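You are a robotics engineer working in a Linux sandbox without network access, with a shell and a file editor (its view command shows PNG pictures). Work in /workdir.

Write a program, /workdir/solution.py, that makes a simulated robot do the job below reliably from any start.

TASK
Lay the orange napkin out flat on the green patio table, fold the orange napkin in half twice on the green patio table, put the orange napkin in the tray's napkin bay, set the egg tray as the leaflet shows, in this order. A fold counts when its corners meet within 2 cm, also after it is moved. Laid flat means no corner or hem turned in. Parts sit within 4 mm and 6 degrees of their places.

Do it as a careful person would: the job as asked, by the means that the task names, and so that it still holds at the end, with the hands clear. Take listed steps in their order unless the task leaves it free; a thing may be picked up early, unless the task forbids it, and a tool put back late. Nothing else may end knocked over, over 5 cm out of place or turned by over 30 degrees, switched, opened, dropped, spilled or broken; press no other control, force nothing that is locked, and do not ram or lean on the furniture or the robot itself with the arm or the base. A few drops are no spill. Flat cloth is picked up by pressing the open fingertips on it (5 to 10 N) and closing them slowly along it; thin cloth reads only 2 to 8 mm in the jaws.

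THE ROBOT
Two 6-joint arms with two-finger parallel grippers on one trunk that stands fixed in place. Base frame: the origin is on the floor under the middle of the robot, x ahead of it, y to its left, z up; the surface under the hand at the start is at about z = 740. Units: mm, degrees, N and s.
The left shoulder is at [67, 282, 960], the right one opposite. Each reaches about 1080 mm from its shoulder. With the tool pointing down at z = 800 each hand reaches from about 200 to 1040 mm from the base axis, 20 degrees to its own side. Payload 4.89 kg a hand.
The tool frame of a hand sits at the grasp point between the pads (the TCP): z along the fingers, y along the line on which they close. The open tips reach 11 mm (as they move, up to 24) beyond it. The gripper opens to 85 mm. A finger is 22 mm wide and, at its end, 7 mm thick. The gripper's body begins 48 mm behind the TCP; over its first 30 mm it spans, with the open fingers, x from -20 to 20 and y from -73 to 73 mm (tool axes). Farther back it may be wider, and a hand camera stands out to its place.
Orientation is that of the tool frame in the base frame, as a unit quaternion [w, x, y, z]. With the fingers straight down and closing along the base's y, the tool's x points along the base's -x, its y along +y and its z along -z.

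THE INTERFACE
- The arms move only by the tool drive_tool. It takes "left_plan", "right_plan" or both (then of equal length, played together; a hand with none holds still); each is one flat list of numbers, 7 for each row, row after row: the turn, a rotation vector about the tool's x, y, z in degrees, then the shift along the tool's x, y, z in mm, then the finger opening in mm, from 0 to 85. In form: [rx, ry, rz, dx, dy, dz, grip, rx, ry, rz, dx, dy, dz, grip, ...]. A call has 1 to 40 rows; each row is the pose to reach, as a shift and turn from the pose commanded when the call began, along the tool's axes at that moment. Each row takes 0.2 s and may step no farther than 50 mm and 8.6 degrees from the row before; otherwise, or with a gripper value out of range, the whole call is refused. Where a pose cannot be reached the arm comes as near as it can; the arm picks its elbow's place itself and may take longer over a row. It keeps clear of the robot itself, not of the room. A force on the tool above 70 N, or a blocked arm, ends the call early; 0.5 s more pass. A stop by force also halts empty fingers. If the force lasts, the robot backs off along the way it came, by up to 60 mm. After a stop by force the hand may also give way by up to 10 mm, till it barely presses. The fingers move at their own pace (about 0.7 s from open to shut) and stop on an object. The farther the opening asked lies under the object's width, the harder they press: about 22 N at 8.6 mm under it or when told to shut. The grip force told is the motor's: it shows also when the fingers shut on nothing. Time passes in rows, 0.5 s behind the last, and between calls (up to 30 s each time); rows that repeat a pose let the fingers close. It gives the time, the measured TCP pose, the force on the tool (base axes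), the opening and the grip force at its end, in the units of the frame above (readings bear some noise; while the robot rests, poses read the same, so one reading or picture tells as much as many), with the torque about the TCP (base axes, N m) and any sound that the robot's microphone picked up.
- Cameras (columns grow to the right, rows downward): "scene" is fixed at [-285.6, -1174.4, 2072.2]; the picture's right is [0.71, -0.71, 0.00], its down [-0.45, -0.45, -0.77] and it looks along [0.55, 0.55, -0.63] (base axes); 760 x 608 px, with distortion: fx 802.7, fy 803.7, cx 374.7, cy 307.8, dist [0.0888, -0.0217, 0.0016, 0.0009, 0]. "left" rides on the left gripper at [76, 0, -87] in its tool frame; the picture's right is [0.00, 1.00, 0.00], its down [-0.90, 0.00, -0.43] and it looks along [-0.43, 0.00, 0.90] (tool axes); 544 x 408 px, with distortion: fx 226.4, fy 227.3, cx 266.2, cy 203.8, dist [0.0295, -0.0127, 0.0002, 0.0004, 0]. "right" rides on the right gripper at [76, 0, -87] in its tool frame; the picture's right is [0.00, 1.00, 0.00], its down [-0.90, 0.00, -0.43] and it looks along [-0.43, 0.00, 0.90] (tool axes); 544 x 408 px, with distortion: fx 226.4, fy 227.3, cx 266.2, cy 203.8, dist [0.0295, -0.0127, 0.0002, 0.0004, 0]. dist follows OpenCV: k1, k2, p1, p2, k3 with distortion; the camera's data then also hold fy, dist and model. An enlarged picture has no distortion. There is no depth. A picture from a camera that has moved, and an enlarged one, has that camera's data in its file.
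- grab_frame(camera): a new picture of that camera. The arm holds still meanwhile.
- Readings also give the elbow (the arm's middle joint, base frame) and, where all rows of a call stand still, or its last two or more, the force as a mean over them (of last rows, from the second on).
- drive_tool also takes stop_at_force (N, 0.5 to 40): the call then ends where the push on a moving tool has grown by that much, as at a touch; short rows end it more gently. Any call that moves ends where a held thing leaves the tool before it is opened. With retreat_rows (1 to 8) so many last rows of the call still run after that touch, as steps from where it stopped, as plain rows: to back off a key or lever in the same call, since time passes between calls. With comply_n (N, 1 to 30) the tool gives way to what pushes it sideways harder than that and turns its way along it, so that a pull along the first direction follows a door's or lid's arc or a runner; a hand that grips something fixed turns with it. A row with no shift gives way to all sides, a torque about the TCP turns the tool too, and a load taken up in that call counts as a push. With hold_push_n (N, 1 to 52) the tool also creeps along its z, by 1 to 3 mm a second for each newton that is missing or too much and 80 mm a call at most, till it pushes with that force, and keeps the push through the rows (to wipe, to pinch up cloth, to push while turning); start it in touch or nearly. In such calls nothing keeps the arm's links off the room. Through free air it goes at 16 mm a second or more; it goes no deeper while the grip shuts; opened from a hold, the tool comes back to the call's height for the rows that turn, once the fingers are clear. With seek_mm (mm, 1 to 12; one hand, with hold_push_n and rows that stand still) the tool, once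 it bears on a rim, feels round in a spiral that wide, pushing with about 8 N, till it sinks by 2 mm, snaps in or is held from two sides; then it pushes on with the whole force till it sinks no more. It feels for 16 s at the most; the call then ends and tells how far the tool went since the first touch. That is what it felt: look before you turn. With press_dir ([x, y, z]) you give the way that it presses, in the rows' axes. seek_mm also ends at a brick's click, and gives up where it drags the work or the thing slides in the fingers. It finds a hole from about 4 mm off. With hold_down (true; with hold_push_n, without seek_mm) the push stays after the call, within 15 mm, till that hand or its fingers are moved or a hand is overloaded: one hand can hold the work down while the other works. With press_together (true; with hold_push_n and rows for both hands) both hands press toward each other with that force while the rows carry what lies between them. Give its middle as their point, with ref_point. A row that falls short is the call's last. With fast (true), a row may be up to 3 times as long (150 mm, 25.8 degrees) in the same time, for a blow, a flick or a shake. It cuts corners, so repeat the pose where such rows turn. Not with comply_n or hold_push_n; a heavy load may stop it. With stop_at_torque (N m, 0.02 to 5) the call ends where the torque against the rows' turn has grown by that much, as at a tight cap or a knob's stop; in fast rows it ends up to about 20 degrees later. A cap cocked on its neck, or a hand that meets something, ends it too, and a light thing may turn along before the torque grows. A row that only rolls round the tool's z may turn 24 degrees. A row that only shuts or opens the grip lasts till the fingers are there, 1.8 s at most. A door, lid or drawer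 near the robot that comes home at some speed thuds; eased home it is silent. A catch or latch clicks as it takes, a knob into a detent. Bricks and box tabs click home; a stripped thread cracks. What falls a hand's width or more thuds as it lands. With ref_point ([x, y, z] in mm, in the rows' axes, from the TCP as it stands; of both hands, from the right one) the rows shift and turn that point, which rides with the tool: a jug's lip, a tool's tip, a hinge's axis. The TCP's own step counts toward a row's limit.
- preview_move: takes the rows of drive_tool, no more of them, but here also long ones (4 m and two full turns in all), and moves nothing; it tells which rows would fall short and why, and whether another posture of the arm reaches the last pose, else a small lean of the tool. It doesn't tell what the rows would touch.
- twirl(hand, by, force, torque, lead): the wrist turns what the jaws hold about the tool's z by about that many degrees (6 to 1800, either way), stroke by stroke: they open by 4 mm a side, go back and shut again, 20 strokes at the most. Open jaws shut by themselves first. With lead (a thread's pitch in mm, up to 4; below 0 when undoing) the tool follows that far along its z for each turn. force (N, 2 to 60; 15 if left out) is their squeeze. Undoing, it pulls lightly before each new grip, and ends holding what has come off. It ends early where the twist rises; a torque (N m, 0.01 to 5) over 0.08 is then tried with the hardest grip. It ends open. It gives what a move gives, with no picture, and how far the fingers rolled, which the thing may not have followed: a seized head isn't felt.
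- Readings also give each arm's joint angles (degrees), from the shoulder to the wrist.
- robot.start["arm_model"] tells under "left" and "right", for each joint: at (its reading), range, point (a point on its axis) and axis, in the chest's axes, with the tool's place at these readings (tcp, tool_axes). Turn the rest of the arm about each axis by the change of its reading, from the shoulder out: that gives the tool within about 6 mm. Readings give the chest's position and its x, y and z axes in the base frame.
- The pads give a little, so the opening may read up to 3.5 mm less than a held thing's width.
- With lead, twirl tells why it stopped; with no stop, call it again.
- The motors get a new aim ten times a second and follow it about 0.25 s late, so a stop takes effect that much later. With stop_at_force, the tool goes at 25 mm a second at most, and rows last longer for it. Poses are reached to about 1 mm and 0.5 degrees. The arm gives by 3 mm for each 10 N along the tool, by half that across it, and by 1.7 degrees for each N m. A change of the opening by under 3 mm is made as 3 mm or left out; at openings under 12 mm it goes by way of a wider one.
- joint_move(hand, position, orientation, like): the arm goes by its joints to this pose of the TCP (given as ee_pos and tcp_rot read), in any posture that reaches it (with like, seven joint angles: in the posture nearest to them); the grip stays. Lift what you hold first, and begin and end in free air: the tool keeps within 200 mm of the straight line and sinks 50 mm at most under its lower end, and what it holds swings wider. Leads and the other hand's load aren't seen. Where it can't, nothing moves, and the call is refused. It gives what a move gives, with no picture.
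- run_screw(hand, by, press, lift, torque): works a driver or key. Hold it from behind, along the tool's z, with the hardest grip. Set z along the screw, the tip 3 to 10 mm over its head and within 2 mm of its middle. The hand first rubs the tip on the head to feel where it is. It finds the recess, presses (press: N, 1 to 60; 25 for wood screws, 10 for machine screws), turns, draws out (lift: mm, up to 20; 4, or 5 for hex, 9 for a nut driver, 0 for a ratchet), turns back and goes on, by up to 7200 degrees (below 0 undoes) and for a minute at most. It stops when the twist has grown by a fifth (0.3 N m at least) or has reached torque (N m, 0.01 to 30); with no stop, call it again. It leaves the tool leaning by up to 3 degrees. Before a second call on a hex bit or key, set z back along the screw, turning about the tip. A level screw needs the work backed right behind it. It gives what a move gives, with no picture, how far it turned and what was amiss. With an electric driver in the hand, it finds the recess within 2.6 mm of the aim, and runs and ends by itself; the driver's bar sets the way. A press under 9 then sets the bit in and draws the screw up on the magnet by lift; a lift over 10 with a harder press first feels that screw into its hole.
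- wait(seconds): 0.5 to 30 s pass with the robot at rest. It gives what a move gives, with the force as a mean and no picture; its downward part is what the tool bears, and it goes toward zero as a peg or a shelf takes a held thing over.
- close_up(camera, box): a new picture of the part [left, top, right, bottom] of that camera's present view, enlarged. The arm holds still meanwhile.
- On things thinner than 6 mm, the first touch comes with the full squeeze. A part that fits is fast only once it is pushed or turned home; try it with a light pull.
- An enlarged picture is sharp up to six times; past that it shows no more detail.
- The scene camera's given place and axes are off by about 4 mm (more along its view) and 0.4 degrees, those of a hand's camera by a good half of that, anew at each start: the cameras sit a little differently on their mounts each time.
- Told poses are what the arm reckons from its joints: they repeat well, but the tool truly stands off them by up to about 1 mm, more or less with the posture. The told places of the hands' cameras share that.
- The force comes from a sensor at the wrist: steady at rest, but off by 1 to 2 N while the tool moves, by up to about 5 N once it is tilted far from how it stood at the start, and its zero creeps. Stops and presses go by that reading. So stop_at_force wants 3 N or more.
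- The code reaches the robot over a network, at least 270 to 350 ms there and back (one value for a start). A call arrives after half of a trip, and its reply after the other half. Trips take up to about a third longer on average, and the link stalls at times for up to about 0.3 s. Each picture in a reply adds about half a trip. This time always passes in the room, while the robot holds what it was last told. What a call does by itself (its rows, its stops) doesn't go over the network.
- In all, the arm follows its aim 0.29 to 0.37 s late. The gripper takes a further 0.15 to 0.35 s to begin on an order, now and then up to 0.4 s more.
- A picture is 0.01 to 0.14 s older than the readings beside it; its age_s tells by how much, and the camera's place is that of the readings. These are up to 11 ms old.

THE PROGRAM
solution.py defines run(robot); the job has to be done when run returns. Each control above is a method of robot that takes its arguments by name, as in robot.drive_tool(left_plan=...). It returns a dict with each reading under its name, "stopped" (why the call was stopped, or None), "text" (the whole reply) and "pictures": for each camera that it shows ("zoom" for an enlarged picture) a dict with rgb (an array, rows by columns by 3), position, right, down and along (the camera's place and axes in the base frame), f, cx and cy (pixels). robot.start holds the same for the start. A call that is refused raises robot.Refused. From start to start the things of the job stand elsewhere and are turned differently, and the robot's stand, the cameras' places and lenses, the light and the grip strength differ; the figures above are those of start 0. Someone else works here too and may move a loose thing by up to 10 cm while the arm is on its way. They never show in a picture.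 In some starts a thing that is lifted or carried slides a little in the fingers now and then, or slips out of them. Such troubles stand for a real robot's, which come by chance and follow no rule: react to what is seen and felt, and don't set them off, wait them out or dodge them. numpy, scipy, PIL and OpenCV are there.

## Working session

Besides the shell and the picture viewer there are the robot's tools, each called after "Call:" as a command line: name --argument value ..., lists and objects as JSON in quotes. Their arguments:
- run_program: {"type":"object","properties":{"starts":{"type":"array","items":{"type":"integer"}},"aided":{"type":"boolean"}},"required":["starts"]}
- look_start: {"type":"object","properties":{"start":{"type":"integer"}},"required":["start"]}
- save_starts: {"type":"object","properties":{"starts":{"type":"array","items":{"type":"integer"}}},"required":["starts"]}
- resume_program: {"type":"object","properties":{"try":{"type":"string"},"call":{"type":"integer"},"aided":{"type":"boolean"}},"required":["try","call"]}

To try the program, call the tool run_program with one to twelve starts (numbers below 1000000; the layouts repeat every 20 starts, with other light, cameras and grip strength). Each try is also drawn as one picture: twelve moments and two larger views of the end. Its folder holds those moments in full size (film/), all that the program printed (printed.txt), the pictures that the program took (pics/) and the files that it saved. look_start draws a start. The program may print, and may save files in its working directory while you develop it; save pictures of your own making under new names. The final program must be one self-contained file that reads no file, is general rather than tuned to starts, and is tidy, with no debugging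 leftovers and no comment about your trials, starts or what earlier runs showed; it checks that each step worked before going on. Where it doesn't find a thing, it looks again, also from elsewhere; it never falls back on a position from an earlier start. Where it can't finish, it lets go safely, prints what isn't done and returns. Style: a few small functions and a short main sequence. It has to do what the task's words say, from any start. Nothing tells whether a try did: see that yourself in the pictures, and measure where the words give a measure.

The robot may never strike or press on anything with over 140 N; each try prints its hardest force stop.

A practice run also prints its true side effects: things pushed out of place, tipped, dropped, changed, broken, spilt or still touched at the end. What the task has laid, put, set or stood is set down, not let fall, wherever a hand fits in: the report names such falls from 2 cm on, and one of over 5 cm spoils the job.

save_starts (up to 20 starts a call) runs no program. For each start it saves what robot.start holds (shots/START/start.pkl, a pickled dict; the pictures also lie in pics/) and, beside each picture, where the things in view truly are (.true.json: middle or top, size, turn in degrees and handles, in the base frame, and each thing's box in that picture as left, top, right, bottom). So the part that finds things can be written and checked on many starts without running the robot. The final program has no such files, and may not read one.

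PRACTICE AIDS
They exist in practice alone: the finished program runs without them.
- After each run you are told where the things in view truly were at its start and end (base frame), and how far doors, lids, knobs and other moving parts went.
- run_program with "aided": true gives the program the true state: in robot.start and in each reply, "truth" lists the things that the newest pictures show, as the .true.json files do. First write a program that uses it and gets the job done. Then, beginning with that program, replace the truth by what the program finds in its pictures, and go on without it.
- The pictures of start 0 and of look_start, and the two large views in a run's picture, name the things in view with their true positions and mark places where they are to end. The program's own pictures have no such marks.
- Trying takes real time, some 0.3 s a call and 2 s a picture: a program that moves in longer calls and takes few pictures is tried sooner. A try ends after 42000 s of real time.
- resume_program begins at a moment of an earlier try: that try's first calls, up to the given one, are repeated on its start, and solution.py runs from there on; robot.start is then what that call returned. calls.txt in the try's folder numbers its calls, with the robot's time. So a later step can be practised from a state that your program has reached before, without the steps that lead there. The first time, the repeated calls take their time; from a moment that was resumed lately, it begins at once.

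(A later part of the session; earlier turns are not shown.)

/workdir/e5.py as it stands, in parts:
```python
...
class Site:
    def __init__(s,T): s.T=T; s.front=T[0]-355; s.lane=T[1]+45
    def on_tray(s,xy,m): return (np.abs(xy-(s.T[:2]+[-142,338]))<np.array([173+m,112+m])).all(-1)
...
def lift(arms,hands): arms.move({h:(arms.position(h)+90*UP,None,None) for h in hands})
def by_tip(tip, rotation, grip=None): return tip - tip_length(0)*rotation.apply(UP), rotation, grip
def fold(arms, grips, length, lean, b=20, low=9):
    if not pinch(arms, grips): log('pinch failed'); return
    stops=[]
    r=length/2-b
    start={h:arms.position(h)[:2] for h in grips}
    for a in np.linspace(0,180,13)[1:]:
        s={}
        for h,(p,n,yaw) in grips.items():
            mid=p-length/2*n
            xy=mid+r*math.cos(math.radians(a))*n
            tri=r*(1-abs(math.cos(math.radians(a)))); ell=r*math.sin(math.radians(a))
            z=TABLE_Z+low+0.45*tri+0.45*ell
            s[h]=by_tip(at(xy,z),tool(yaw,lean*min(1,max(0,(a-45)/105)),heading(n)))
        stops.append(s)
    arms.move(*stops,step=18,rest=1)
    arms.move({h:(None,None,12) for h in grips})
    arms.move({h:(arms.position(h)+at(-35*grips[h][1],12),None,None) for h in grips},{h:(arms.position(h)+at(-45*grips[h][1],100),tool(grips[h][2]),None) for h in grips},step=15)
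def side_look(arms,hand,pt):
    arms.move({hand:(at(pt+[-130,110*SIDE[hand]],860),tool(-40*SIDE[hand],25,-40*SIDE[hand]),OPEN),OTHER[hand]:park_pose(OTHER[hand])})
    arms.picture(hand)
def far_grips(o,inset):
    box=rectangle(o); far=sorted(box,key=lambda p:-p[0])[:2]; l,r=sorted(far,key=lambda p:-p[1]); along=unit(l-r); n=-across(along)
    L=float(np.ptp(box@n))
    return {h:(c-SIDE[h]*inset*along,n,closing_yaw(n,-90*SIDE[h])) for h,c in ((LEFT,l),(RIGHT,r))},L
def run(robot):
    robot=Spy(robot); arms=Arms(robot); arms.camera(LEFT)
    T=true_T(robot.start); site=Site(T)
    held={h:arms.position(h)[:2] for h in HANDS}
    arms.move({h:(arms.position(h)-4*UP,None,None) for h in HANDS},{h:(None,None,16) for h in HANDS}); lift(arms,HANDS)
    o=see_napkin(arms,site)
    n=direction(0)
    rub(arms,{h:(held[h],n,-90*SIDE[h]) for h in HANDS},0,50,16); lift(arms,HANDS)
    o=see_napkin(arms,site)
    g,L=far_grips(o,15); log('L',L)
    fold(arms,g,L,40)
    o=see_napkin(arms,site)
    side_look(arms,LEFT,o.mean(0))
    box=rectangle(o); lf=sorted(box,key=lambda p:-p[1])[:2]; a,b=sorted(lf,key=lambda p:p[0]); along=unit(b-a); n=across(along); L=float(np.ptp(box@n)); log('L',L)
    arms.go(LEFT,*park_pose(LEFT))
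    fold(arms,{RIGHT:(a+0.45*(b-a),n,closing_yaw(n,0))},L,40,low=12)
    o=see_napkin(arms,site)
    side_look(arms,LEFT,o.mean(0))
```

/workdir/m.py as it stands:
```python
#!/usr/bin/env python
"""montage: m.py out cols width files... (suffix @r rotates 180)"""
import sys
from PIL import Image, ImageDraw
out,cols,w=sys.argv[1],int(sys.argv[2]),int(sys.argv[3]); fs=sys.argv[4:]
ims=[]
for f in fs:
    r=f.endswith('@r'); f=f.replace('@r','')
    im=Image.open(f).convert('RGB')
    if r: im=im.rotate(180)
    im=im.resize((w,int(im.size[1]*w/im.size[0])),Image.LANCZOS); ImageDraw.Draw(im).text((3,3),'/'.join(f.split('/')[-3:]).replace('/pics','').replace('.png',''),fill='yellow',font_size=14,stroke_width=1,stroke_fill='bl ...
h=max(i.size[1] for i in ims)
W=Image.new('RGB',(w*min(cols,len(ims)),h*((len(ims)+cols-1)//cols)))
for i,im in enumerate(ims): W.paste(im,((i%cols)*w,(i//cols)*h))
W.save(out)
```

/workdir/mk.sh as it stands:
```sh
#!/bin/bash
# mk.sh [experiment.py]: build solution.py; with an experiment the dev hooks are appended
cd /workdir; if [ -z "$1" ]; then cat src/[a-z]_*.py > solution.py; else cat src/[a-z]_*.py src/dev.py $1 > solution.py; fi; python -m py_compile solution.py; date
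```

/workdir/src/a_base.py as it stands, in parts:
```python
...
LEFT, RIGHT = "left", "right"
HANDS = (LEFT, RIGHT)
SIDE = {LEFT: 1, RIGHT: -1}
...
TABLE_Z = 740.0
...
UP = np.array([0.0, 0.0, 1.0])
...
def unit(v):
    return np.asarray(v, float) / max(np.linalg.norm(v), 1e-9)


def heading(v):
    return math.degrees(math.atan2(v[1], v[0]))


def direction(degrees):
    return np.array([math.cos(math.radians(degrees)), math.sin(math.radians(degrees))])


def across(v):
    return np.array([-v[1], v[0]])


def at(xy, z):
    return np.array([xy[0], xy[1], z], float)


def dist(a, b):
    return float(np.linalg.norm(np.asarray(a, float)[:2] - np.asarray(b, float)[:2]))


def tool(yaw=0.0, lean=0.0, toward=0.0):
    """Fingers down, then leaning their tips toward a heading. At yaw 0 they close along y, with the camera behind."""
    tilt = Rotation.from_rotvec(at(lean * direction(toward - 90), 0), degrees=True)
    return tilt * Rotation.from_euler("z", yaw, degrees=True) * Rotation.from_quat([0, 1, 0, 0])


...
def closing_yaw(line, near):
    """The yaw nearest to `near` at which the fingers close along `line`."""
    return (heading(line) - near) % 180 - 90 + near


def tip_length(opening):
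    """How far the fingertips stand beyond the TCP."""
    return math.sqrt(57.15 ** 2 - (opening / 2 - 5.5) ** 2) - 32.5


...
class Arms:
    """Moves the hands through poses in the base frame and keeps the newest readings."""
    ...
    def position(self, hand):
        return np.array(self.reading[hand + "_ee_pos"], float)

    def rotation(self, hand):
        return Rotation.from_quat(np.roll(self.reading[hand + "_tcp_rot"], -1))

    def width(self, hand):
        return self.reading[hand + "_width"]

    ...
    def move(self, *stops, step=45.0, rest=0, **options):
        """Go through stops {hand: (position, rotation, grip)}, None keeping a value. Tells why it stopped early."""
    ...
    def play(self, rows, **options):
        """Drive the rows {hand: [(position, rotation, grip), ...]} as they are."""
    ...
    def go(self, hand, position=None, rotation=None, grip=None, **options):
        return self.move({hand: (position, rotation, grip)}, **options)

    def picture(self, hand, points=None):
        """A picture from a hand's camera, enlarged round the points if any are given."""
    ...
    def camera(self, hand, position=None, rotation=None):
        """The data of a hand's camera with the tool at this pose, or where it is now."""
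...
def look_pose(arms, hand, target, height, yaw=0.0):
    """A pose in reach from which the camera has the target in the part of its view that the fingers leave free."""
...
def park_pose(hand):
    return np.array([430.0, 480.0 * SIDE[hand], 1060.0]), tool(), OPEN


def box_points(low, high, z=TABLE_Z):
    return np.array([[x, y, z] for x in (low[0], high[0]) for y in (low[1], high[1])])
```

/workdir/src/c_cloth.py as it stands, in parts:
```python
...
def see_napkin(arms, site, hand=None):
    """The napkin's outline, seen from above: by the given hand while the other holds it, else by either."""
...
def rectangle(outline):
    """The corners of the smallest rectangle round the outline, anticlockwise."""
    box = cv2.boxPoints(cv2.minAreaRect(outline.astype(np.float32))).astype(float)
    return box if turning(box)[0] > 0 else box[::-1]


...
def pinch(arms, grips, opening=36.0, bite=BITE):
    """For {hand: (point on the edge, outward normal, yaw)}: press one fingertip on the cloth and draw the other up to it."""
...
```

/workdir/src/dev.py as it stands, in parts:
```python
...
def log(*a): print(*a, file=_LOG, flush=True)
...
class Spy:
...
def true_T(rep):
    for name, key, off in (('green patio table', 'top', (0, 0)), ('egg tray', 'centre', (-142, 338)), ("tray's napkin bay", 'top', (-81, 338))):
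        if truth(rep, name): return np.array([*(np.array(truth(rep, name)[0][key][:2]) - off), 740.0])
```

```bash
cd /workdir; for d in $(ls -dt runs/0* | head -1); do echo $d; cut -c1-250 $d/log.txt; ls $d/pics; done
```

```text
runs/010_start19
#1 __init__ grab_frame [[685, -136, 748], [397, -137, 741], [396, 178, 741], [684, 161, 747]] 0.93 763.0
#2 __init__ grab_frame [[685, -136, 748], [397, -137, 741], [396, 178, 741], [684, 161, 747]] 0.93 763.0
#3 __init__ grab_frame [[685, -136, 748], [397, -137, 741], [396, 178, 741], [684, 161, 747]] 0.93 763.0
#4 run t=112.8 r=38 L[684.0, 148.9, 767.5] F[0.0, -0.1, 0.5] w16.4 g0.0 R[685.8, -119.4, 768.8] F[0.2, -0.1, -0.2] w16.0 g0.0 
#5 lift t=114.2 r=47 L[684.4, 149.2, 857.5] F[-0.7, -0.4, 0.0] w16.4 g0.0 R[685.8, -119.4, 858.3] F[0.2, -0.2, -0.6] w16.0 g0.1 
#6 see_napkin t=118.0 r=58 L[648.3, -4.6, 1161.7] F[0.3, 0.1, -0.1] w84.8 g0.1 R[429.8, -480.3, 1059.9] F[0.3, 0.5, -0.5] w85.1 g0.1 
#7 see_napkin close_up [[698, -137, 753], [397, -137, 741], [396, 178, 741], [689, 165, 754]] 0.96 754.0
area 0.979 [(400, -136, 90), (701, -135, 90), (698, 169, 92), (397, 179, 88)] rect [[392, -138], [709, -141], [711, 179], [395, 181]]
#8 rub t=122.8 r=74 L[668.7, 148.8, 772.7] F[0.3, -0.1, 0.1] w0.0 g16.5 R[670.6, -121.3, 770.9] F[0.5, 0.0, 0.0] w0.0 g17.3 
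#9 rub t=124.6 r=85 L[668.8, 148.5, 765.4] F[-0.3, 0.2, 1.5] w0.0 g17.2 STOP stopped in row 4 (left hand): touch
#10 rub t=126.4 r=99 R[670.3, -119.9, 765.8] F[0.2, -0.2, 0.8] w0.0 g17.1 STOP stopped in row 4 (right hand): touch
#11 rub t=129.2 r=122 L[693.1, 149.3, 762.0] F[-2.2, -0.5, 6.2] w50.8 g1.2 R[695.4, -119.8, 762.4] F[-2.0, -0.4, 6.2] w50.4 g0.8 
#12 lift t=130.6 r=131 L[692.5, 149.4, 849.8] F[-0.5, 0.1, -0.3] w50.4 g0.0 R[695.2, -119.7, 850.2] F[-0.1, 0.1, -0.5] w49.7 g0.1 
#13 see_napkin t=134.6 r=140 L[649.2, -6.7, 1160.6] F[0.0, 0.2, 0.3] w85.1 g0.1 R[429.6, -480.1, 1059.0] F[0.5, -0.1, -0.2] w85.1 g0.1 
#14 see_napkin close_up [[729, -136, 749], [418, -142, 741], [410, 173, 741], [719, 168, 752]] 0.98 752.0
area 0.993 [(411, 174, 88), (420, -140, 91), (732, -136, 89), (724, 172, 92)] rect [[409, 176], [413, -143], [734, -139], [731, 180]]
L 321.4826812362306
#15 pinch t=139.5 r=155 L[724.5, 163.7, 769.7] F[-0.1, -0.5, 0.5] w36.4 g0.1 R[725.9, -124.0, 769.2] F[0.0, 0.2, -0.2] w36.4 g0.1 
#16 pinch t=141.3 r=166 L[723.3, 164.3, 764.2] F[-0.2, -0.5, 1.1] w36.4 g0.4 STOP stopped in row 4 (left hand): touch
#17 pinch t=142.9 r=179 R[726.1, -124.0, 764.6] F[0.0, 0.1, 1.5] w36.4 g0.2 STOP stopped in row 4 (right hand): touch
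#18 pinch t=145.8 r=202 L[706.5, 164.2, 765.4] F[2.0, -0.6, 7.1] w3.6 g6.1 R[709.5, -124.1, 765.8] F[1.9, -0.5, 7.8] w4.0 g6.5 
#19 fold t=153.0 r=277 L[411.7, 161.2, 765.1] F[-1.1, -1.2, 0.6] w1.6 g2.3 R[415.5, -128.2, 764.8] F[-1.1, 0.4, 0.5] w2.0 g2.0 
#20 fold t=154.7 r=294 L[411.7, 161.1, 765.7] F[-1.3, -1.5, 3.3] w12.1 g0.1 R[415.5, -128.2, 765.3] F[-1.1, 0.5, 2.8] w12.1 g0.1 
#21 fold t=157.5 r=308 L[366.9, 160.4, 865.0] F[-0.2, -0.4, 0.2] w12.1 g0.1 R[370.9, -128.6, 864.6] F[0.1, 0.0, -0.1] w12.1 g0.0 
#22 see_napkin t=161.4 r=315 L[651.7, -5.3, 1158.3] F[-0.3, -0.5, -0.2] w85.1 g0.0 R[431.7, -480.1, 1060.3] F[-0.1, -0.4, -0.4] w85.1 g0.1 
#23 see_napkin close_up [[412, -141, 746], [409, -144, 741], [402, 171, 741], [409, 167, 743]] 0.52 753.0
area 0.511 [(404, 173, 90), (411, -142, 92), (565, -145, 88), (562, 177, 89)] rect [[402, 178], [408, -149], [569, -146], [563, 181]]
#24 side_look t=165.2 r=323 L[356.1, 125.6, 860.1] F[-0.1, -1.7, 0.6] w85.1 g0.1 R[429.5, -479.7, 1059.4] F[0.3, 0.0, 0.1] w85.1 g0.1 
#25 side_look grab_frame [[412, -141, 746], [409, -144, 741], [402, 171, 741], [409, 167, 743]] 0.52 753.0
L 327.1636213715806
#26 run t=168.9 r=330 L[430.9, 479.2, 1061.5] F[-0.6, -0.6, 0.0] w85.1 g0.1 
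#27 pinch t=173.6 r=339 R[477.2, 175.3, 781.9] F[-3.8, 2.8, 25.5] w40.0 g5.6 
#28 pinch t=174.9 r=343 R[477.2, 175.7, 782.2] F[0.3, -1.4, 4.0] w37.6 g0.0 STOP stopped in row 2 (right hand): touch
#29 pinch t=177.7 r=355 R[475.8, 153.7, 766.6] F[0.0, -0.1, 0.6] w0.0 g16.7 
pinch failed
#30 see_napkin t=182.0 r=369 L[648.9, -5.7, 1161.6] F[-0.2, -0.3, 0.3] w85.1 g0.0 R[429.2, -479.7, 1059.2] F[0.4, 0.0, -0.5] w85.1 g0.1 
#31 see_napkin close_up [[412, -141, 746], [409, -144, 741], [402, 171, 741], [409, 167, 743]] 0.52 753.0
area 0.51 [(405, 173, 91), (412, -142, 92), (566, -144, 88), (561, 178, 89)] rect [[402, 177], [409, -149], [569, -146], [563, 180]]
#32 side_look t=185.6 r=378 L[356.0, 128.6, 860.6] F[-0.1, -1.5, 0.4] w85.1 g0.0 R[429.9, -480.4, 1060.0] F[0.2, -0.2, -0.4] w85.1 g0.1 
#33 side_look grab_frame [[412, -141, 746], [409, -144, 741], [402, 171, 741], [409, 167, 743]] 0.52 753.0
053_left.json
053_left.png
054_right.json
054_right.png
055_scene.json
055_scene.png
060_zoom.json
060_zoom.png
069_zoom.json
069_zoom.png
081_zoom.json
081_zoom.png
083_left.json
083_left.png
090_zoom.json
090_zoom.png
093_left.json
093_left.png
```

```bash
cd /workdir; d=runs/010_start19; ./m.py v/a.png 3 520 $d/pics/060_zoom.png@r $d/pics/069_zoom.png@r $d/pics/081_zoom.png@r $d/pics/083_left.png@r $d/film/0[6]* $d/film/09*
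```

```text
(no output)
```

View /workdir/v/a.png

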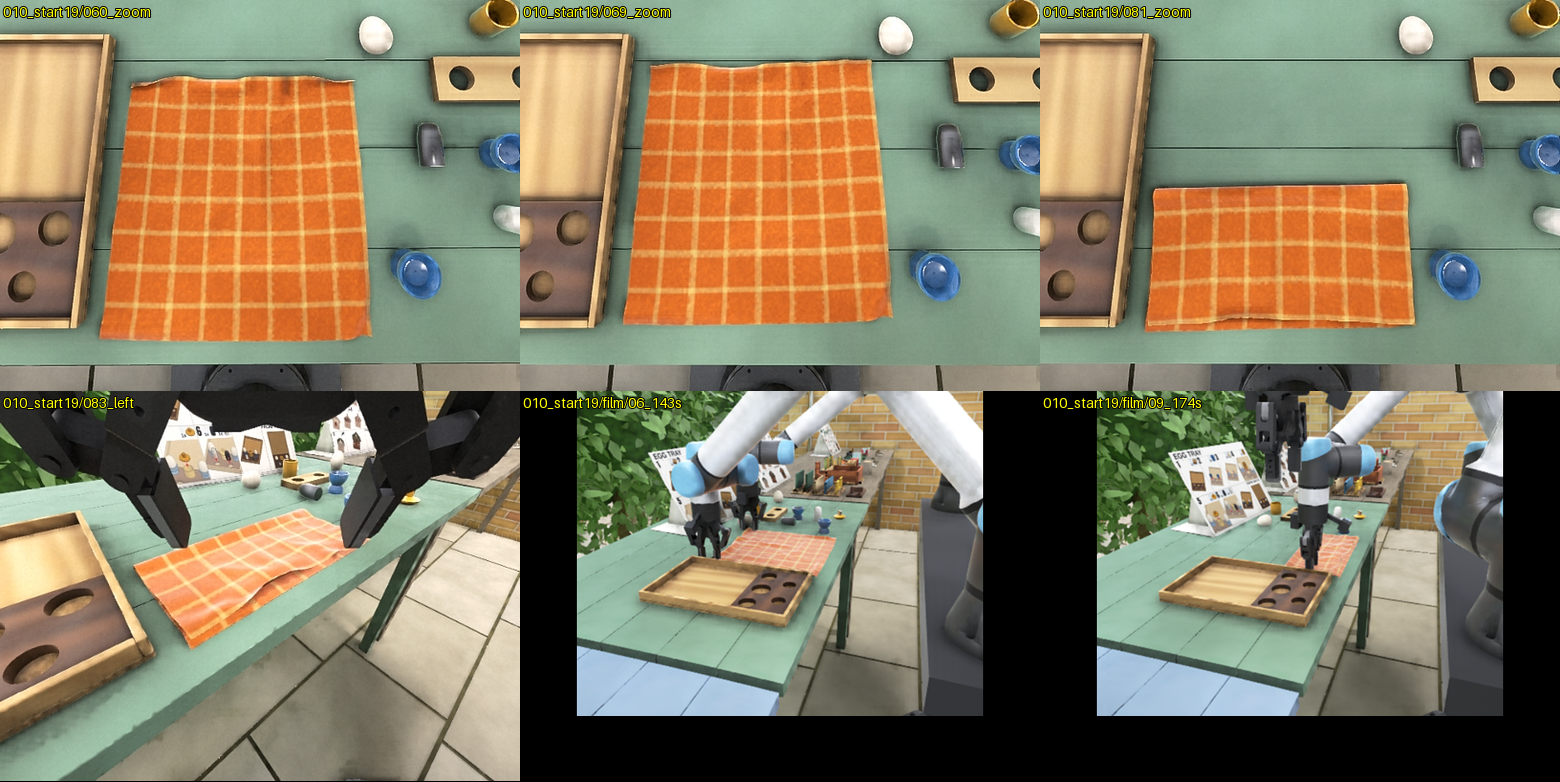

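```bash
cd /workdir && python - <<'E'
s=open('e5.py').read()
head=s[:s.index('def run(robot)')].replace("s.lane=T[1]+45","s.lane=T[1]+10")
head=head.replace("""    arms.move({h:(None,None,12) for h in grips})
    arms.move({h:(arms.position(h)+at(-35*grips[h][1],12),None,None) for h in grips},{h:(arms.position(h)+at(-45*grips[h][1],100),tool(grips[h][2]),None) for h in grips},step=15)
""","""    release(arms,{h:(g[1],g[2]) for h,g in grips.items()})
def release(arms,hs,w=12):
    arms.move({h:(None,None,w) for h in hs})
    arms.move({h:(arms.position(h)+at(-22*hs[h][0],14),None,None) for h in hs},{h:(arms.position(h)+at(-35*hs[h][0],100),tool(hs[h][1]),None) for h in hs},step=15)
""")
open('e6.py','w').write(head+'''
def run(robot):
    robot=Spy(robot); arms=Arms(robot); arms.camera(LEFT)
    T=true_T(robot.start); site=Site(T); f=site.front
    def P(x,z,span,lean,y=site.lane): return {h:by_tip(np.array([x,y+SIDE[h]*span/2,TABLE_Z+z]),tool(-90*SIDE[h],lean,0)) for h in HANDS}
    arms.move(P(f+250,320,262,0,15),P(f+380,320,262,20,25),step=35)
    taut=arms.move(P(f+380,320,300,20,25),step=4,stop_at_force=3)
    span=dist(arms.position(LEFT),arms.position(RIGHT))-(5 if taut else 12); log('span',span,taut)
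    robot.grab_frame(camera='scene')
    y=4
    arms.move(P(f+410,310,span,25,y),P(f+320,255,span,30,y),P(f+130,60,span,40,y),P(f+85,20,span,40,y),P(f+55,10,span,40,y),step=25,rest=1)
    release(arms,{h:(direction(0),-90*SIDE[h]) for h in HANDS})
    o=see_napkin(arms,site)
    side_look(arms,LEFT,o.mean(0)+[-50,50])
    g,L=far_grips(o,15); log('L',L)
    fold(arms,g,315,40,low=10)
    # cup away
    c=np.array([470,-184.]); arms.move({RIGHT:(at(c,880),tool(90),70)},{RIGHT:(at(c,770),None,None)},step=30); arms.go(RIGHT,grip=36)
    arms.move({RIGHT:(at(c,880),None,None)},{RIGHT:(np.array([470,-500,880.]),None,None)},{RIGHT:(np.array([470,-500,771.]),None,None)},step=30); arms.go(RIGHT,grip=70); lift(arms,[RIGHT])
    o=see_napkin(arms,site)
    box=rectangle(o); lf=sorted(box,key=lambda p:-p[1])[:2]; a,b=sorted(lf,key=lambda p:p[0]); along=unit(b-a); n=across(along); L=float(np.ptp(box@n)); log('L',L)
    arms.go(LEFT,*park_pose(LEFT))
    fold(arms,{RIGHT:(a+0.45*(b-a)-3*n,n,closing_yaw(n,0))},315,40,low=14)
    o=see_napkin(arms,site)
    side_look(arms,LEFT,o.mean(0))
    box=rectangle(o); nr=sorted(box,key=lambda p:p[0])[:2]; a,b=sorted(nr,key=lambda p:p[1]); along=unit(b-a); n=across(along)
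    pt=a+0.45*(b-a)-3*n
    log('pinch',pinch(arms,{LEFT:(pt,n,closing_yaw(n,-90))},opening=42,bite=28))
    bay=T[:2]+[-81,338]; here=arms.position(LEFT)[:2]
    def Q(xy,z,lean): return {LEFT:by_tip(at(xy,z),tool(-90,lean,0))}
    arms.move(Q(here+[30,0],800,0),Q(here+[110,0],940,10),Q(bay+[70,-8],940,20),step=25,rest=2)
    robot.grab_frame(camera='scene'); arms.picture(RIGHT)
    arms.move(Q(bay+[70,-8],890,25),Q(bay+[30,-8],845,30),Q(bay+[-40,-8],775,35),Q(bay+[-59,-8],760,35),step=15,rest=1)
    release(arms,{LEFT:(direction(0),-90)},18)
    arms.move({LEFT:look_pose(arms,LEFT,at(bay,746),330)}); arms.picture(LEFT,box_points(bay-130,bay+130))
''')
E
./mk.sh e6.py
```

```text
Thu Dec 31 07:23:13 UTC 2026
```

Call:
resume_program --try "007_start19" --call 35 --aided true

```text
start 19: the program ran to its end; ended at 236 s after 49 calls; force stops 0; side effects: none; picture: runs/011_start19/film.png
truly, at the start (base frame, mm): orange napkin middle [598.0, 4.0, 758.0], its own corners [[576.0, 34.0, 741.0], [526.0, -36.0, 741.0], [689.0, -49.0, 741.0], [653.0, 80.0, 749.0]], 20% lying open; green patio table top [730.0, -30.0, 740.0], turned -90.0 degrees; tray's napkin bay top [649.0, 308.0, 746.0], turned -90.0 degrees; egg cup middle [470.0, -184.0, 762.0], turned -168.0 degrees; boiled egg middle [697.0, -178.0, 768.0], turned 21.0 degrees; egg cup middle [601.0, -314.0, 762.0], turned 21.0 degrees; boiled egg middle [754.0, -525.0, 768.0], turned 169.0 degrees; salt pot middle [524.0, -315.0, 767.0], turned 41.0 degrees; pepper pot middle [605.0, -225.0, 767.0], turned 113.0 degrees; honey pot middle [784.0, -333.0, 762.0], turned -180.0 degrees; honey pot lid middle [450.0, -368.0, 756.0], turned 95.0 degrees; egg tray middle [588.0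, 308.0, 753.0], turned -90.0 degrees; leaflet middle [941.0, -217.0, 873.0], turned -96.0 degrees
truly, at the end (base frame, mm): orange napkin middle [470.0, -55.0, 747.0], its own corners [[404.0, -144.0, 741.0], [398.0, -133.0, 749.0], [440.0, -65.0, 745.0], [376.0, 35.0, 751.0]], 30% lying open; green patio table top [730.0, -30.0, 740.0], turned -90.0 degrees; tray's napkin bay top [649.0, 308.0, 746.0], turned -90.0 degrees; egg cup middle [470.0, -499.0, 762.0], turned -167.0 degrees; boiled egg middle [760.0, -167.0, 760.0], turned 162.0 degrees; egg cup middle [601.0, -314.0, 762.0], turned 21.0 degrees; boiled egg middle [754.0, -525.0, 768.0], turned 169.0 degrees; salt pot middle [524.0, -315.0, 767.0], turned 41.0 degrees; pepper pot middle [613.0, -226.0, 755.0], turned 89.0 degrees; honey pot middle [784.0, -333.0, 762.0], turned -180.0 degrees; honey pot lid middle [450.0, -368.0, 756.0], turned 95.0 degrees; egg tray middle [588.0, 308.0, 753.0], turned -90.0 degrees; divider board middle [535.0, -763.0, 776.0], turned -90.0 degrees
```

```bash
cd /workdir; for d in $(ls -dt runs/0* | head -1); do echo $d; grep -v "see_napkin t=\|__init__" $d/log.txt | cut -c1-200; ls $d/pics/*.png | xargs -n1 basename | tr '\n' ' '; ./m.py v/a.png 3 520 $(ls $d/pics/*.png | tail -n +4 | sed 's/\(zoom\|left\|right\).png/&@r/'); done
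```

```text
runs/011_start19
#4 run t=114.8 r=46 L[746.2, 156.2, 1083.4] F[-0.8, -0.4, 0.5] w2.3 g5.8 R[746.5, -106.5, 1082.3] F[-0.6, 0.3, -0.6] w2.0 g20.9 
#5 run t=117.0 r=68 L[746.6, 171.4, 1083.1] F[-0.7, -2.6, 0.7] w2.3 g5.6 R[746.6, -122.2, 1083.2] F[-0.3, 2.3, -0.2] w2.0 g20.1 STOP stopped in row 5 (left hand): touch
span 288.6 stopped in row 5 (left hand): the force on the tool changed by as much as was asked; the commanded pose now lies on the row's line, as far along as the tool got
#6 run grab_frame [[755, -138, 1060], [767, -120, 774], [765, 185, 774], [755, 184, 1060]] 0.06 1072.0
#7 run t=123.7 r=136 L[415.0, 151.0, 767.5] F[-0.7, -2.3, 0.7] w2.3 g5.8 R[413.4, -140.9, 770.3] F[-1.0, 1.8, 0.2] w2.0 g20.6 
#8 release t=125.3 r=151 L[415.1, 151.0, 767.5] F[-0.8, -1.2, 0.7] w12.4 g0.0 R[413.4, -141.0, 770.3] F[-0.8, 0.8, 0.2] w12.1 g0.1 
#9 release t=127.9 r=161 L[379.5, 150.8, 867.6] F[-0.3, -0.2, -0.5] w12.4 g0.0 R[378.0, -140.7, 870.4] F[0.4, -0.2, -0.4] w12.1 g0.0 
#11 see_napkin close_up [[415, -154, 741], [710, -139, 764], [715, 163, 751], [423, 160, 741]] 0.96 764.0
area 0.914 [(410, -152, 92), (711, -138, 104), (713, 170, 89), (432, 168, 86), (437, 130, 117), (437, 94, 82), (442, 87, 117), (436, -25, 111), (410, -22, 88), (409, -65, 101), (407, -113, 97)] rect [
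#12 side_look t=135.9 r=176 L[372.8, 165.6, 858.7] F[-0.3, -0.9, 0.3] w85.1 g0.1 R[428.7, -480.0, 1060.5] F[0.0, -0.1, -0.2] w85.1 g0.1 
#13 side_look grab_frame [[415, -154, 741], [710, -139, 764], [715, 163, 751], [423, 160, 741]] 0.96 764.0
L 311.91464499698986
#14 pinch t=140.7 r=186 L[710.7, 154.3, 769.5] F[-0.1, -0.4, 0.3] w36.0 g0.0 R[710.0, -137.0, 768.3] F[0.6, -0.2, 0.5] w36.0 g0.2 
#15 pinch t=142.5 r=196 L[709.9, 154.5, 764.3] F[0.4, -0.5, 1.4] w36.0 g0.1 STOP stopped in row 4 (left hand): touch
#16 pinch t=144.0 r=205 R[710.3, -136.5, 764.5] F[0.2, -0.2, 0.6] w36.4 g0.1 STOP stopped in row 3 (right hand): touch
#17 pinch t=146.9 r=225 L[692.8, 154.4, 765.5] F[1.0, -1.3, 7.7] w4.3 g2.9 R[694.3, -135.6, 766.0] F[2.1, -0.7, 7.1] w8.8 g15.7 
#18 fold t=154.2 r=285 L[406.1, 154.6, 765.7] F[-1.4, -1.1, 1.2] w1.6 g20.9 R[406.2, -136.2, 766.3] F[-0.8, 0.2, 0.8] w2.3 g2.4 
#19 release t=155.9 r=298 L[405.9, 154.5, 766.2] F[-0.4, -1.0, 2.8] w11.5 g0.1 R[406.2, -136.2, 766.8] F[-0.6, 0.4, 2.6] w12.1 g0.2 
#20 release t=158.7 r=312 L[371.6, 155.1, 865.6] F[0.0, -0.1, 0.0] w11.5 g0.0 R[371.9, -136.2, 866.4] F[0.7, -0.1, -0.4] w12.4 g0.1 
#21 run t=161.4 r=320 R[469.1, -184.9, 769.5] F[0.0, 0.0, 0.1] w70.4 g0.1 
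#22 run t=163.9 r=326 R[468.9, -185.0, 769.6] F[-0.1, 0.1, 0.1] w44.5 g21.3 
#23 run t=168.8 r=337 R[470.2, -499.8, 771.7] F[0.1, 0.7, -0.9] w44.5 g20.7 
#24 run t=170.4 r=341 R[470.0, -499.8, 771.6] F[0.1, 0.2, -0.6] w70.4 g0.0 
#25 lift t=171.8 r=343 R[469.6, -499.9, 861.6] F[0.2, 0.1, -0.5] w70.4 g0.0 
#27 see_napkin close_up [[404, -151, 741], [397, -141, 753], [407, 161, 745], [405, 158, 741]] 0.5 763.0
area 0.495 [(388, -140, 93), (545, -151, 118), (548, -31, 130), (556, 60, 110), (556, 113, 119), (551, 167, 103), (415, 170, 115), (399, 160, 100)] rect [[386, -151], [549, -158], [561, 167], [399, 17
L 325.37574784270316
#28 run t=178.3 r=355 L[430.0, 479.4, 1059.7] F[-0.6, -0.6, 0.3] w85.1 g0.1 
#29 pinch t=182.6 r=362 R[471.9, 159.5, 769.0] F[0.2, -0.3, 0.3] w36.0 g0.0 
#30 pinch t=184.1 r=370 R[472.1, 159.5, 765.0] F[-0.2, -0.2, 1.5] w36.4 g0.4 STOP stopped in row 3 (right hand): touch
#31 pinch t=186.9 r=394 R[471.1, 142.9, 766.4] F[0.0, 2.1, 7.5] w1.6 g21.1 
#32 fold t=194.2 r=442 R[460.2, -143.0, 769.7] F[-0.8, -1.0, 0.9] w1.6 g20.9 
#33 release t=196.1 r=455 R[460.1, -143.0, 769.7] F[-0.9, -0.8, 0.5] w11.5 g0.0 
#34 release t=198.7 r=464 R[458.7, -178.6, 870.1] F[-0.2, 0.2, -0.2] w11.5 g0.1 
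#36 see_napkin close_up [[404, -144, 741], [398, -133, 749], [441, -65, 745], [376, 35, 751]] 0.3 771.0
area 0.284 [(413, 80, 98), (368, 42, 95), (390, -131, 101), (503, -148, 121), (511, -148, 129), (541, -151, 118), (556, -7, 90), (538, -6, 119), (523, -30, 127), (492, 21, 127), (443, 59, 108)] rect [
#37 side_look t=206.0 r=477 L[339.2, 63.0, 858.9] F[-0.7, -1.6, 0.2] w85.1 g0.1 R[429.3, -479.9, 1060.4] F[0.2, 0.4, 0.2] w85.1 g0.0 
#38 side_look grab_frame [[404, -144, 741], [398, -133, 749], [441, -65, 745], [376, 35, 751]] 0.3 771.0
#39 pinch t=209.9 r=484 L[373.0, -40.4, 770.0] F[0.0, -0.4, 0.0] w41.9 g0.1 
#40 pinch t=211.7 r=494 L[372.8, -40.2, 762.3] F[-0.1, -0.4, 0.7] w41.9 g0.0 STOP stopped in row 4 (left hand): touch
#41 pinch t=214.5 r=513 L[393.8, -41.9, 764.0] F[-3.8, -0.5, 5.4] w0.0 g17.3 
pinch False
#42 run t=221.4 r=536 L[709.7, 300.0, 961.7] F[-0.9, -1.1, 0.0] w0.0 g17.0 
#43 run grab_frame [[404, -144, 741], [398, -133, 749], [440, -65, 745], [376, 35, 751]] 0.3 771.0
#44 run grab_frame [[404, -144, 741], [398, -133, 749], [440, -65, 745], [376, 35, 751]] 0.3 771.0
#45 run t=227.3 r=553 L[576.8, 299.6, 780.5] F[-1.0, -1.3, 0.5] w0.0 g17.0 
#46 release t=228.9 r=556 L[576.9, 299.5, 780.6] F[-0.9, -1.1, 0.6] w18.0 g0.0 
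#47 release t=231.6 r=561 L[541.9, 299.9, 880.2] F[-0.1, -0.6, -0.4] w18.0 g0.0 
#48 run t=235.4 r=567 L[709.7, 307.3, 977.5] F[-0.1, -0.5, -0.3] w84.8 g0.1 
#49 run close_up [[404, -144, 741], [398, -133, 749], [440, -65, 745], [376, 35, 751]] 0.3 771.0
053_left.png 054_right.png 055_scene.png 059_scene.png 066_zoom.png 068_left.png 086_zoom.png 097_zoom.png 099_left.png 106_scene.png 107_right.png 113_zoom.png 
```

View /workdir/v/a.png

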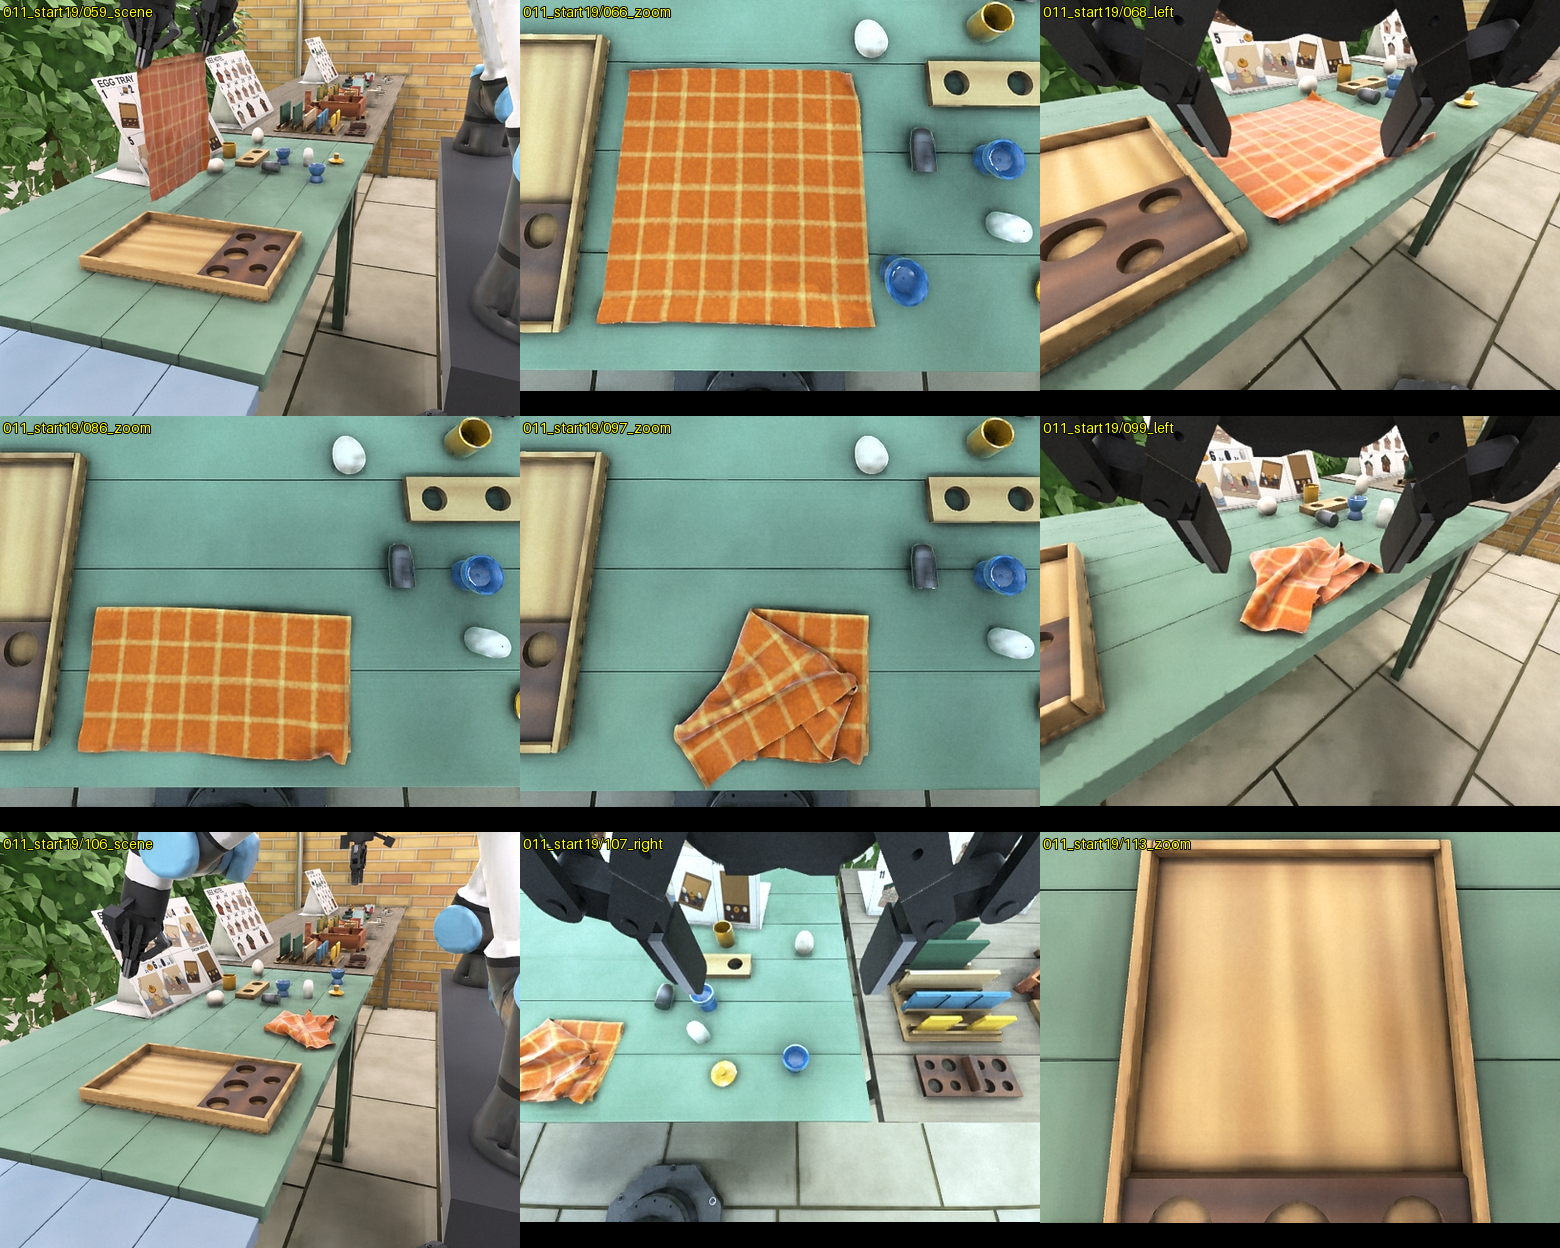

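```bash
cd /workdir
python - <<'E'
s=open('e6.py').read()
head=s[:s.index('def run(robot)')]
head+='''
def tipshot(arms,hand):
    r=arms.rotation(hand); p=arms.position(hand)
    arms.picture(hand,np.array([p+r.apply([0,y,z]) for y in (-45,45) for z in (-25,70)]))
def pinch2(arms,hand,point,n,yaw,opening=36,bite=26,t=0,push=7,lean0=None,steps=8):
    def pose(w,dz):
        th=math.degrees(math.asin(t/(max(w,8)+7))) if lean0 is None else lean0
        rot=tool(yaw,th,heading(-n)); s,c=math.sin(math.radians(th)),math.cos(math.radians(th))
        low=(w/2+7)*s
        return at(point-bite*n+w/2*c*n,TABLE_Z+dz+low)-tip_length(w)*rot.apply(UP),rot,w
    arms.move({hand:pose(opening,90)},{hand:pose(opening,9)})
    arms.go(hand,*pose(opening,-6),step=4,stop_at_force=3.5)
    dz=arms.position(hand)[2]-pose(opening,0)[0][2]
    rows=[pose(w,dz) for w in [*np.linspace(opening,0,steps+1)[1:],0]]
    arms.play({hand:rows},hold_push_n=push)
    log('PINCH2',dict(opening=opening,bite=bite,t=t,push=push,lean0=lean0),'dz',round(dz,1),'w',arms.width(hand))
def test(arms,hand,point,n,yaw,**k):
    pinch2(arms,hand,point,n,yaw,**k); tipshot(arms,hand)
    p=arms.position(hand); arms.go(hand,p+at(-10*n,45),step=15); tipshot(arms,hand)
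    arms.go(hand,p+UP,step=15); arms.go(hand,grip=k.get('opening',36)); arms.go(hand,p+40*UP,step=15); tipshot(arms,hand); arms.go(hand,p+100*UP)
'''
open('xlib.py','w').write(head)
open('e7.py','w').write(head+'''
def run(robot):
    robot=Spy(robot); arms=Arms(robot); arms.camera(LEFT)
    T=true_T(robot.start); site=Site(T); f=site.front
    for h in HANDS: tipshot(arms,h)
    arms.move({h:(arms.position(h)-4*UP,None,None) for h in HANDS},{h:(None,None,16) for h in HANDS}); lift(arms,HANDS)
    arms.go(RIGHT,*park_pose(RIGHT))
    n=direction(180)
    test(arms,LEFT,np.array([394.,150]),n,-90)
    test(arms,LEFT,np.array([394.,85]),n,-90,bite=15,opening=28,t=1.3)
    test(arms,LEFT,np.array([394.,15]),n,-90,bite=26,t=1.5)
    test(arms,LEFT,np.array([394.,-55]),n,-90,bite=22,lean0=20)
    test(arms,LEFT,np.array([394.,-115]),n,-90,bite=48,opening=58,t=1.5,steps=12)
    see_napkin(arms,site)
''')
E
./mk.sh e7.py
```

```text
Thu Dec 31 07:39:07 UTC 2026
```

Call:
resume_program --try "007_start19" --call 35 --aided true

```text
start 19: the program ran to its end; ended at 215 s after 67 calls; force stops 0; side effects: none; picture: runs/012_start19/film.png
truly, at the start (base frame, mm): orange napkin middle [598.0, 4.0, 758.0], its own corners [[576.0, 34.0, 741.0], [526.0, -36.0, 741.0], [689.0, -49.0, 741.0], [653.0, 80.0, 749.0]], 20% lying open; green patio table top [730.0, -30.0, 740.0], turned -90.0 degrees; tray's napkin bay top [649.0, 308.0, 746.0], turned -90.0 degrees; egg cup middle [470.0, -184.0, 762.0], turned -168.0 degrees; boiled egg middle [697.0, -178.0, 768.0], turned 21.0 degrees; egg cup middle [601.0, -314.0, 762.0], turned 21.0 degrees; boiled egg middle [754.0, -525.0, 768.0], turned 169.0 degrees; salt pot middle [524.0, -315.0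, 767.0], turned 41.0 degrees; pepper pot middle [605.0, -225.0, 767.0], turned 113.0 degrees; honey pot middle [784.0, -333.0, 762.0], turned -180.0 degrees; honey pot lid middle [450.0, -368.0, 756.0], turned 95.0 degrees; egg tray middle [588.0, 308.0, 753.0], turned -90.0 degrees; leaflet middle [941.0, -217.0, 873.0], turned -96.0 degrees
truly, at the end (base frame, mm): orange napkin middle [541.0, 14.0, 742.0], its own corners [[689.0, -141.0, 754.0], [415.0, -140.0, 741.0], [384.0, 168.0, 742.0], [675.0, 168.0, 755.0]], 95% lying open; green patio table top [730.0, -30.0, 740.0], turned -90.0 degrees; tray's napkin bay top [649.0, 308.0, 746.0], turned -90.0 degrees; egg cup middle [470.0, -184.0, 762.0], turned -168.0 degrees; boiled egg middle [760.0, -167.0, 760.0], turned 162.0 degrees; egg cup middle [601.0, -314.0, 762.0], turned 21.0 degrees; boiled egg middle [754.0, -525.0, 768.0], turned 169.0 degrees; salt pot middle [524.0, -315.0, 767.0], turned 41.0 degrees; pepper pot middle [613.0, -226.0, 755.0], turned 89.0 degrees; honey pot middle [784.0, -333.0, 762.0], turned -180.0 degrees; honey pot lid middle [450.0, -368.0, 756.0], turned 95.0 degrees; divider board middle [535.0, -763.0, 776.0], turned -90.0 degrees; leaflet middle [941.0, -217.0, 873.0], turned -96.0 degrees
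```

```bash
cd /workdir; for d in $(ls -dt runs/0* | head -1); do echo $d; grep "PINCH2\|close_up" $d/log.txt | cut -c1-200; ./m.py v/a.png 6 300 $(ls $d/pics/*.png | tail -n +6 | head -15 | sed 's/$/@r/') $(ls $d/pics/*.png | tail -n +4 | head -2| sed 's/$/@r/') $(ls $d/pics/*.png | tail -1)@r; done
```

```text
runs/012_start19
#4 tipshot close_up [[685, -136, 748], [397, -137, 741], [396, 178, 741], [684, 161, 747]] 0.93 763.0
#5 tipshot close_up [[685, -136, 748], [397, -137, 741], [396, 178, 741], [684, 161, 747]] 0.93 763.0
PINCH2 {'opening': 36, 'bite': 26, 't': 0, 'push': 7, 'lean0': None} dz 0.8 w 2.0
#12 tipshot close_up [[698, -137, 753], [396, -136, 741], [419, 177, 741], [687, 167, 754]] 0.94 754.0
#14 tipshot close_up [[695, -139, 753], [392, -128, 741], [430, 177, 784], [688, 167, 754]] 0.93 796.0
#18 tipshot close_up [[695, -139, 753], [392, -128, 741], [410, 177, 741], [688, 167, 754]] 0.95 754.0
PINCH2 {'opening': 28, 'bite': 15, 't': 1.3, 'push': 7, 'lean0': None} dz -0.3 w 2.9
#23 tipshot close_up [[695, -139, 753], [393, -130, 741], [405, 175, 741], [688, 167, 754]] 0.94 754.0
#25 tipshot close_up [[695, -139, 753], [393, -130, 741], [403, 178, 742], [688, 167, 754]] 0.96 754.0
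#29 tipshot close_up [[689, -137, 753], [390, -135, 741], [389, 179, 741], [679, 171, 754]] 0.98 754.0
PINCH2 {'opening': 36, 'bite': 26, 't': 1.5, 'push': 7, 'lean0': None} dz 0.1 w 2.0
#34 tipshot close_up [[690, -137, 753], [390, -130, 741], [385, 172, 741], [679, 171, 754]] 0.93 754.0
#36 tipshot close_up [[690, -137, 753], [389, -118, 741], [385, 157, 741], [678, 171, 754]] 0.9 797.0
#40 tipshot close_up [[690, -137, 753], [389, -130, 741], [388, 173, 742], [679, 171, 754]] 0.95 754.0
PINCH2 {'opening': 36, 'bite': 22, 't': 0, 'push': 7, 'lean0': 20} dz -0.8 w 0.0
#45 tipshot close_up [[690, -137, 753], [392, -123, 741], [388, 174, 742], [679, 171, 754]] 0.93 755.0
#47 tipshot close_up [[690, -137, 753], [390, -130, 741], [388, 174, 742], [679, 171, 754]] 0.95 754.0
#51 tipshot close_up [[683, -141, 754], [381, -134, 741], [388, 180, 742], [678, 168, 754]] 0.97 754.0
PINCH2 {'opening': 58, 'bite': 48, 't': 1.5, 'push': 7, 'lean0': None} dz 0.8 w 8.5
#56 tipshot close_up [[686, -141, 754], [438, -134, 741], [384, 172, 741], [677, 168, 754]] 0.91 762.0
#58 tipshot close_up [[689, -141, 754], [451, -131, 767], [381, 166, 741], [675, 168, 755]] 0.9 802.0
#62 tipshot close_up [[689, -141, 754], [415, -140, 741], [384, 168, 742], [675, 168, 755]] 0.95 761.0
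#65 see_napkin close_up [[689, -141, 754], [415, -140, 741], [384, 168, 742], [675, 168, 755]] 0.95 761.0
#67 see_napkin close_up [[689, -141, 754], [415, -140, 741], [384, 168, 742], [675, 168, 755]] 0.95 761.0
```

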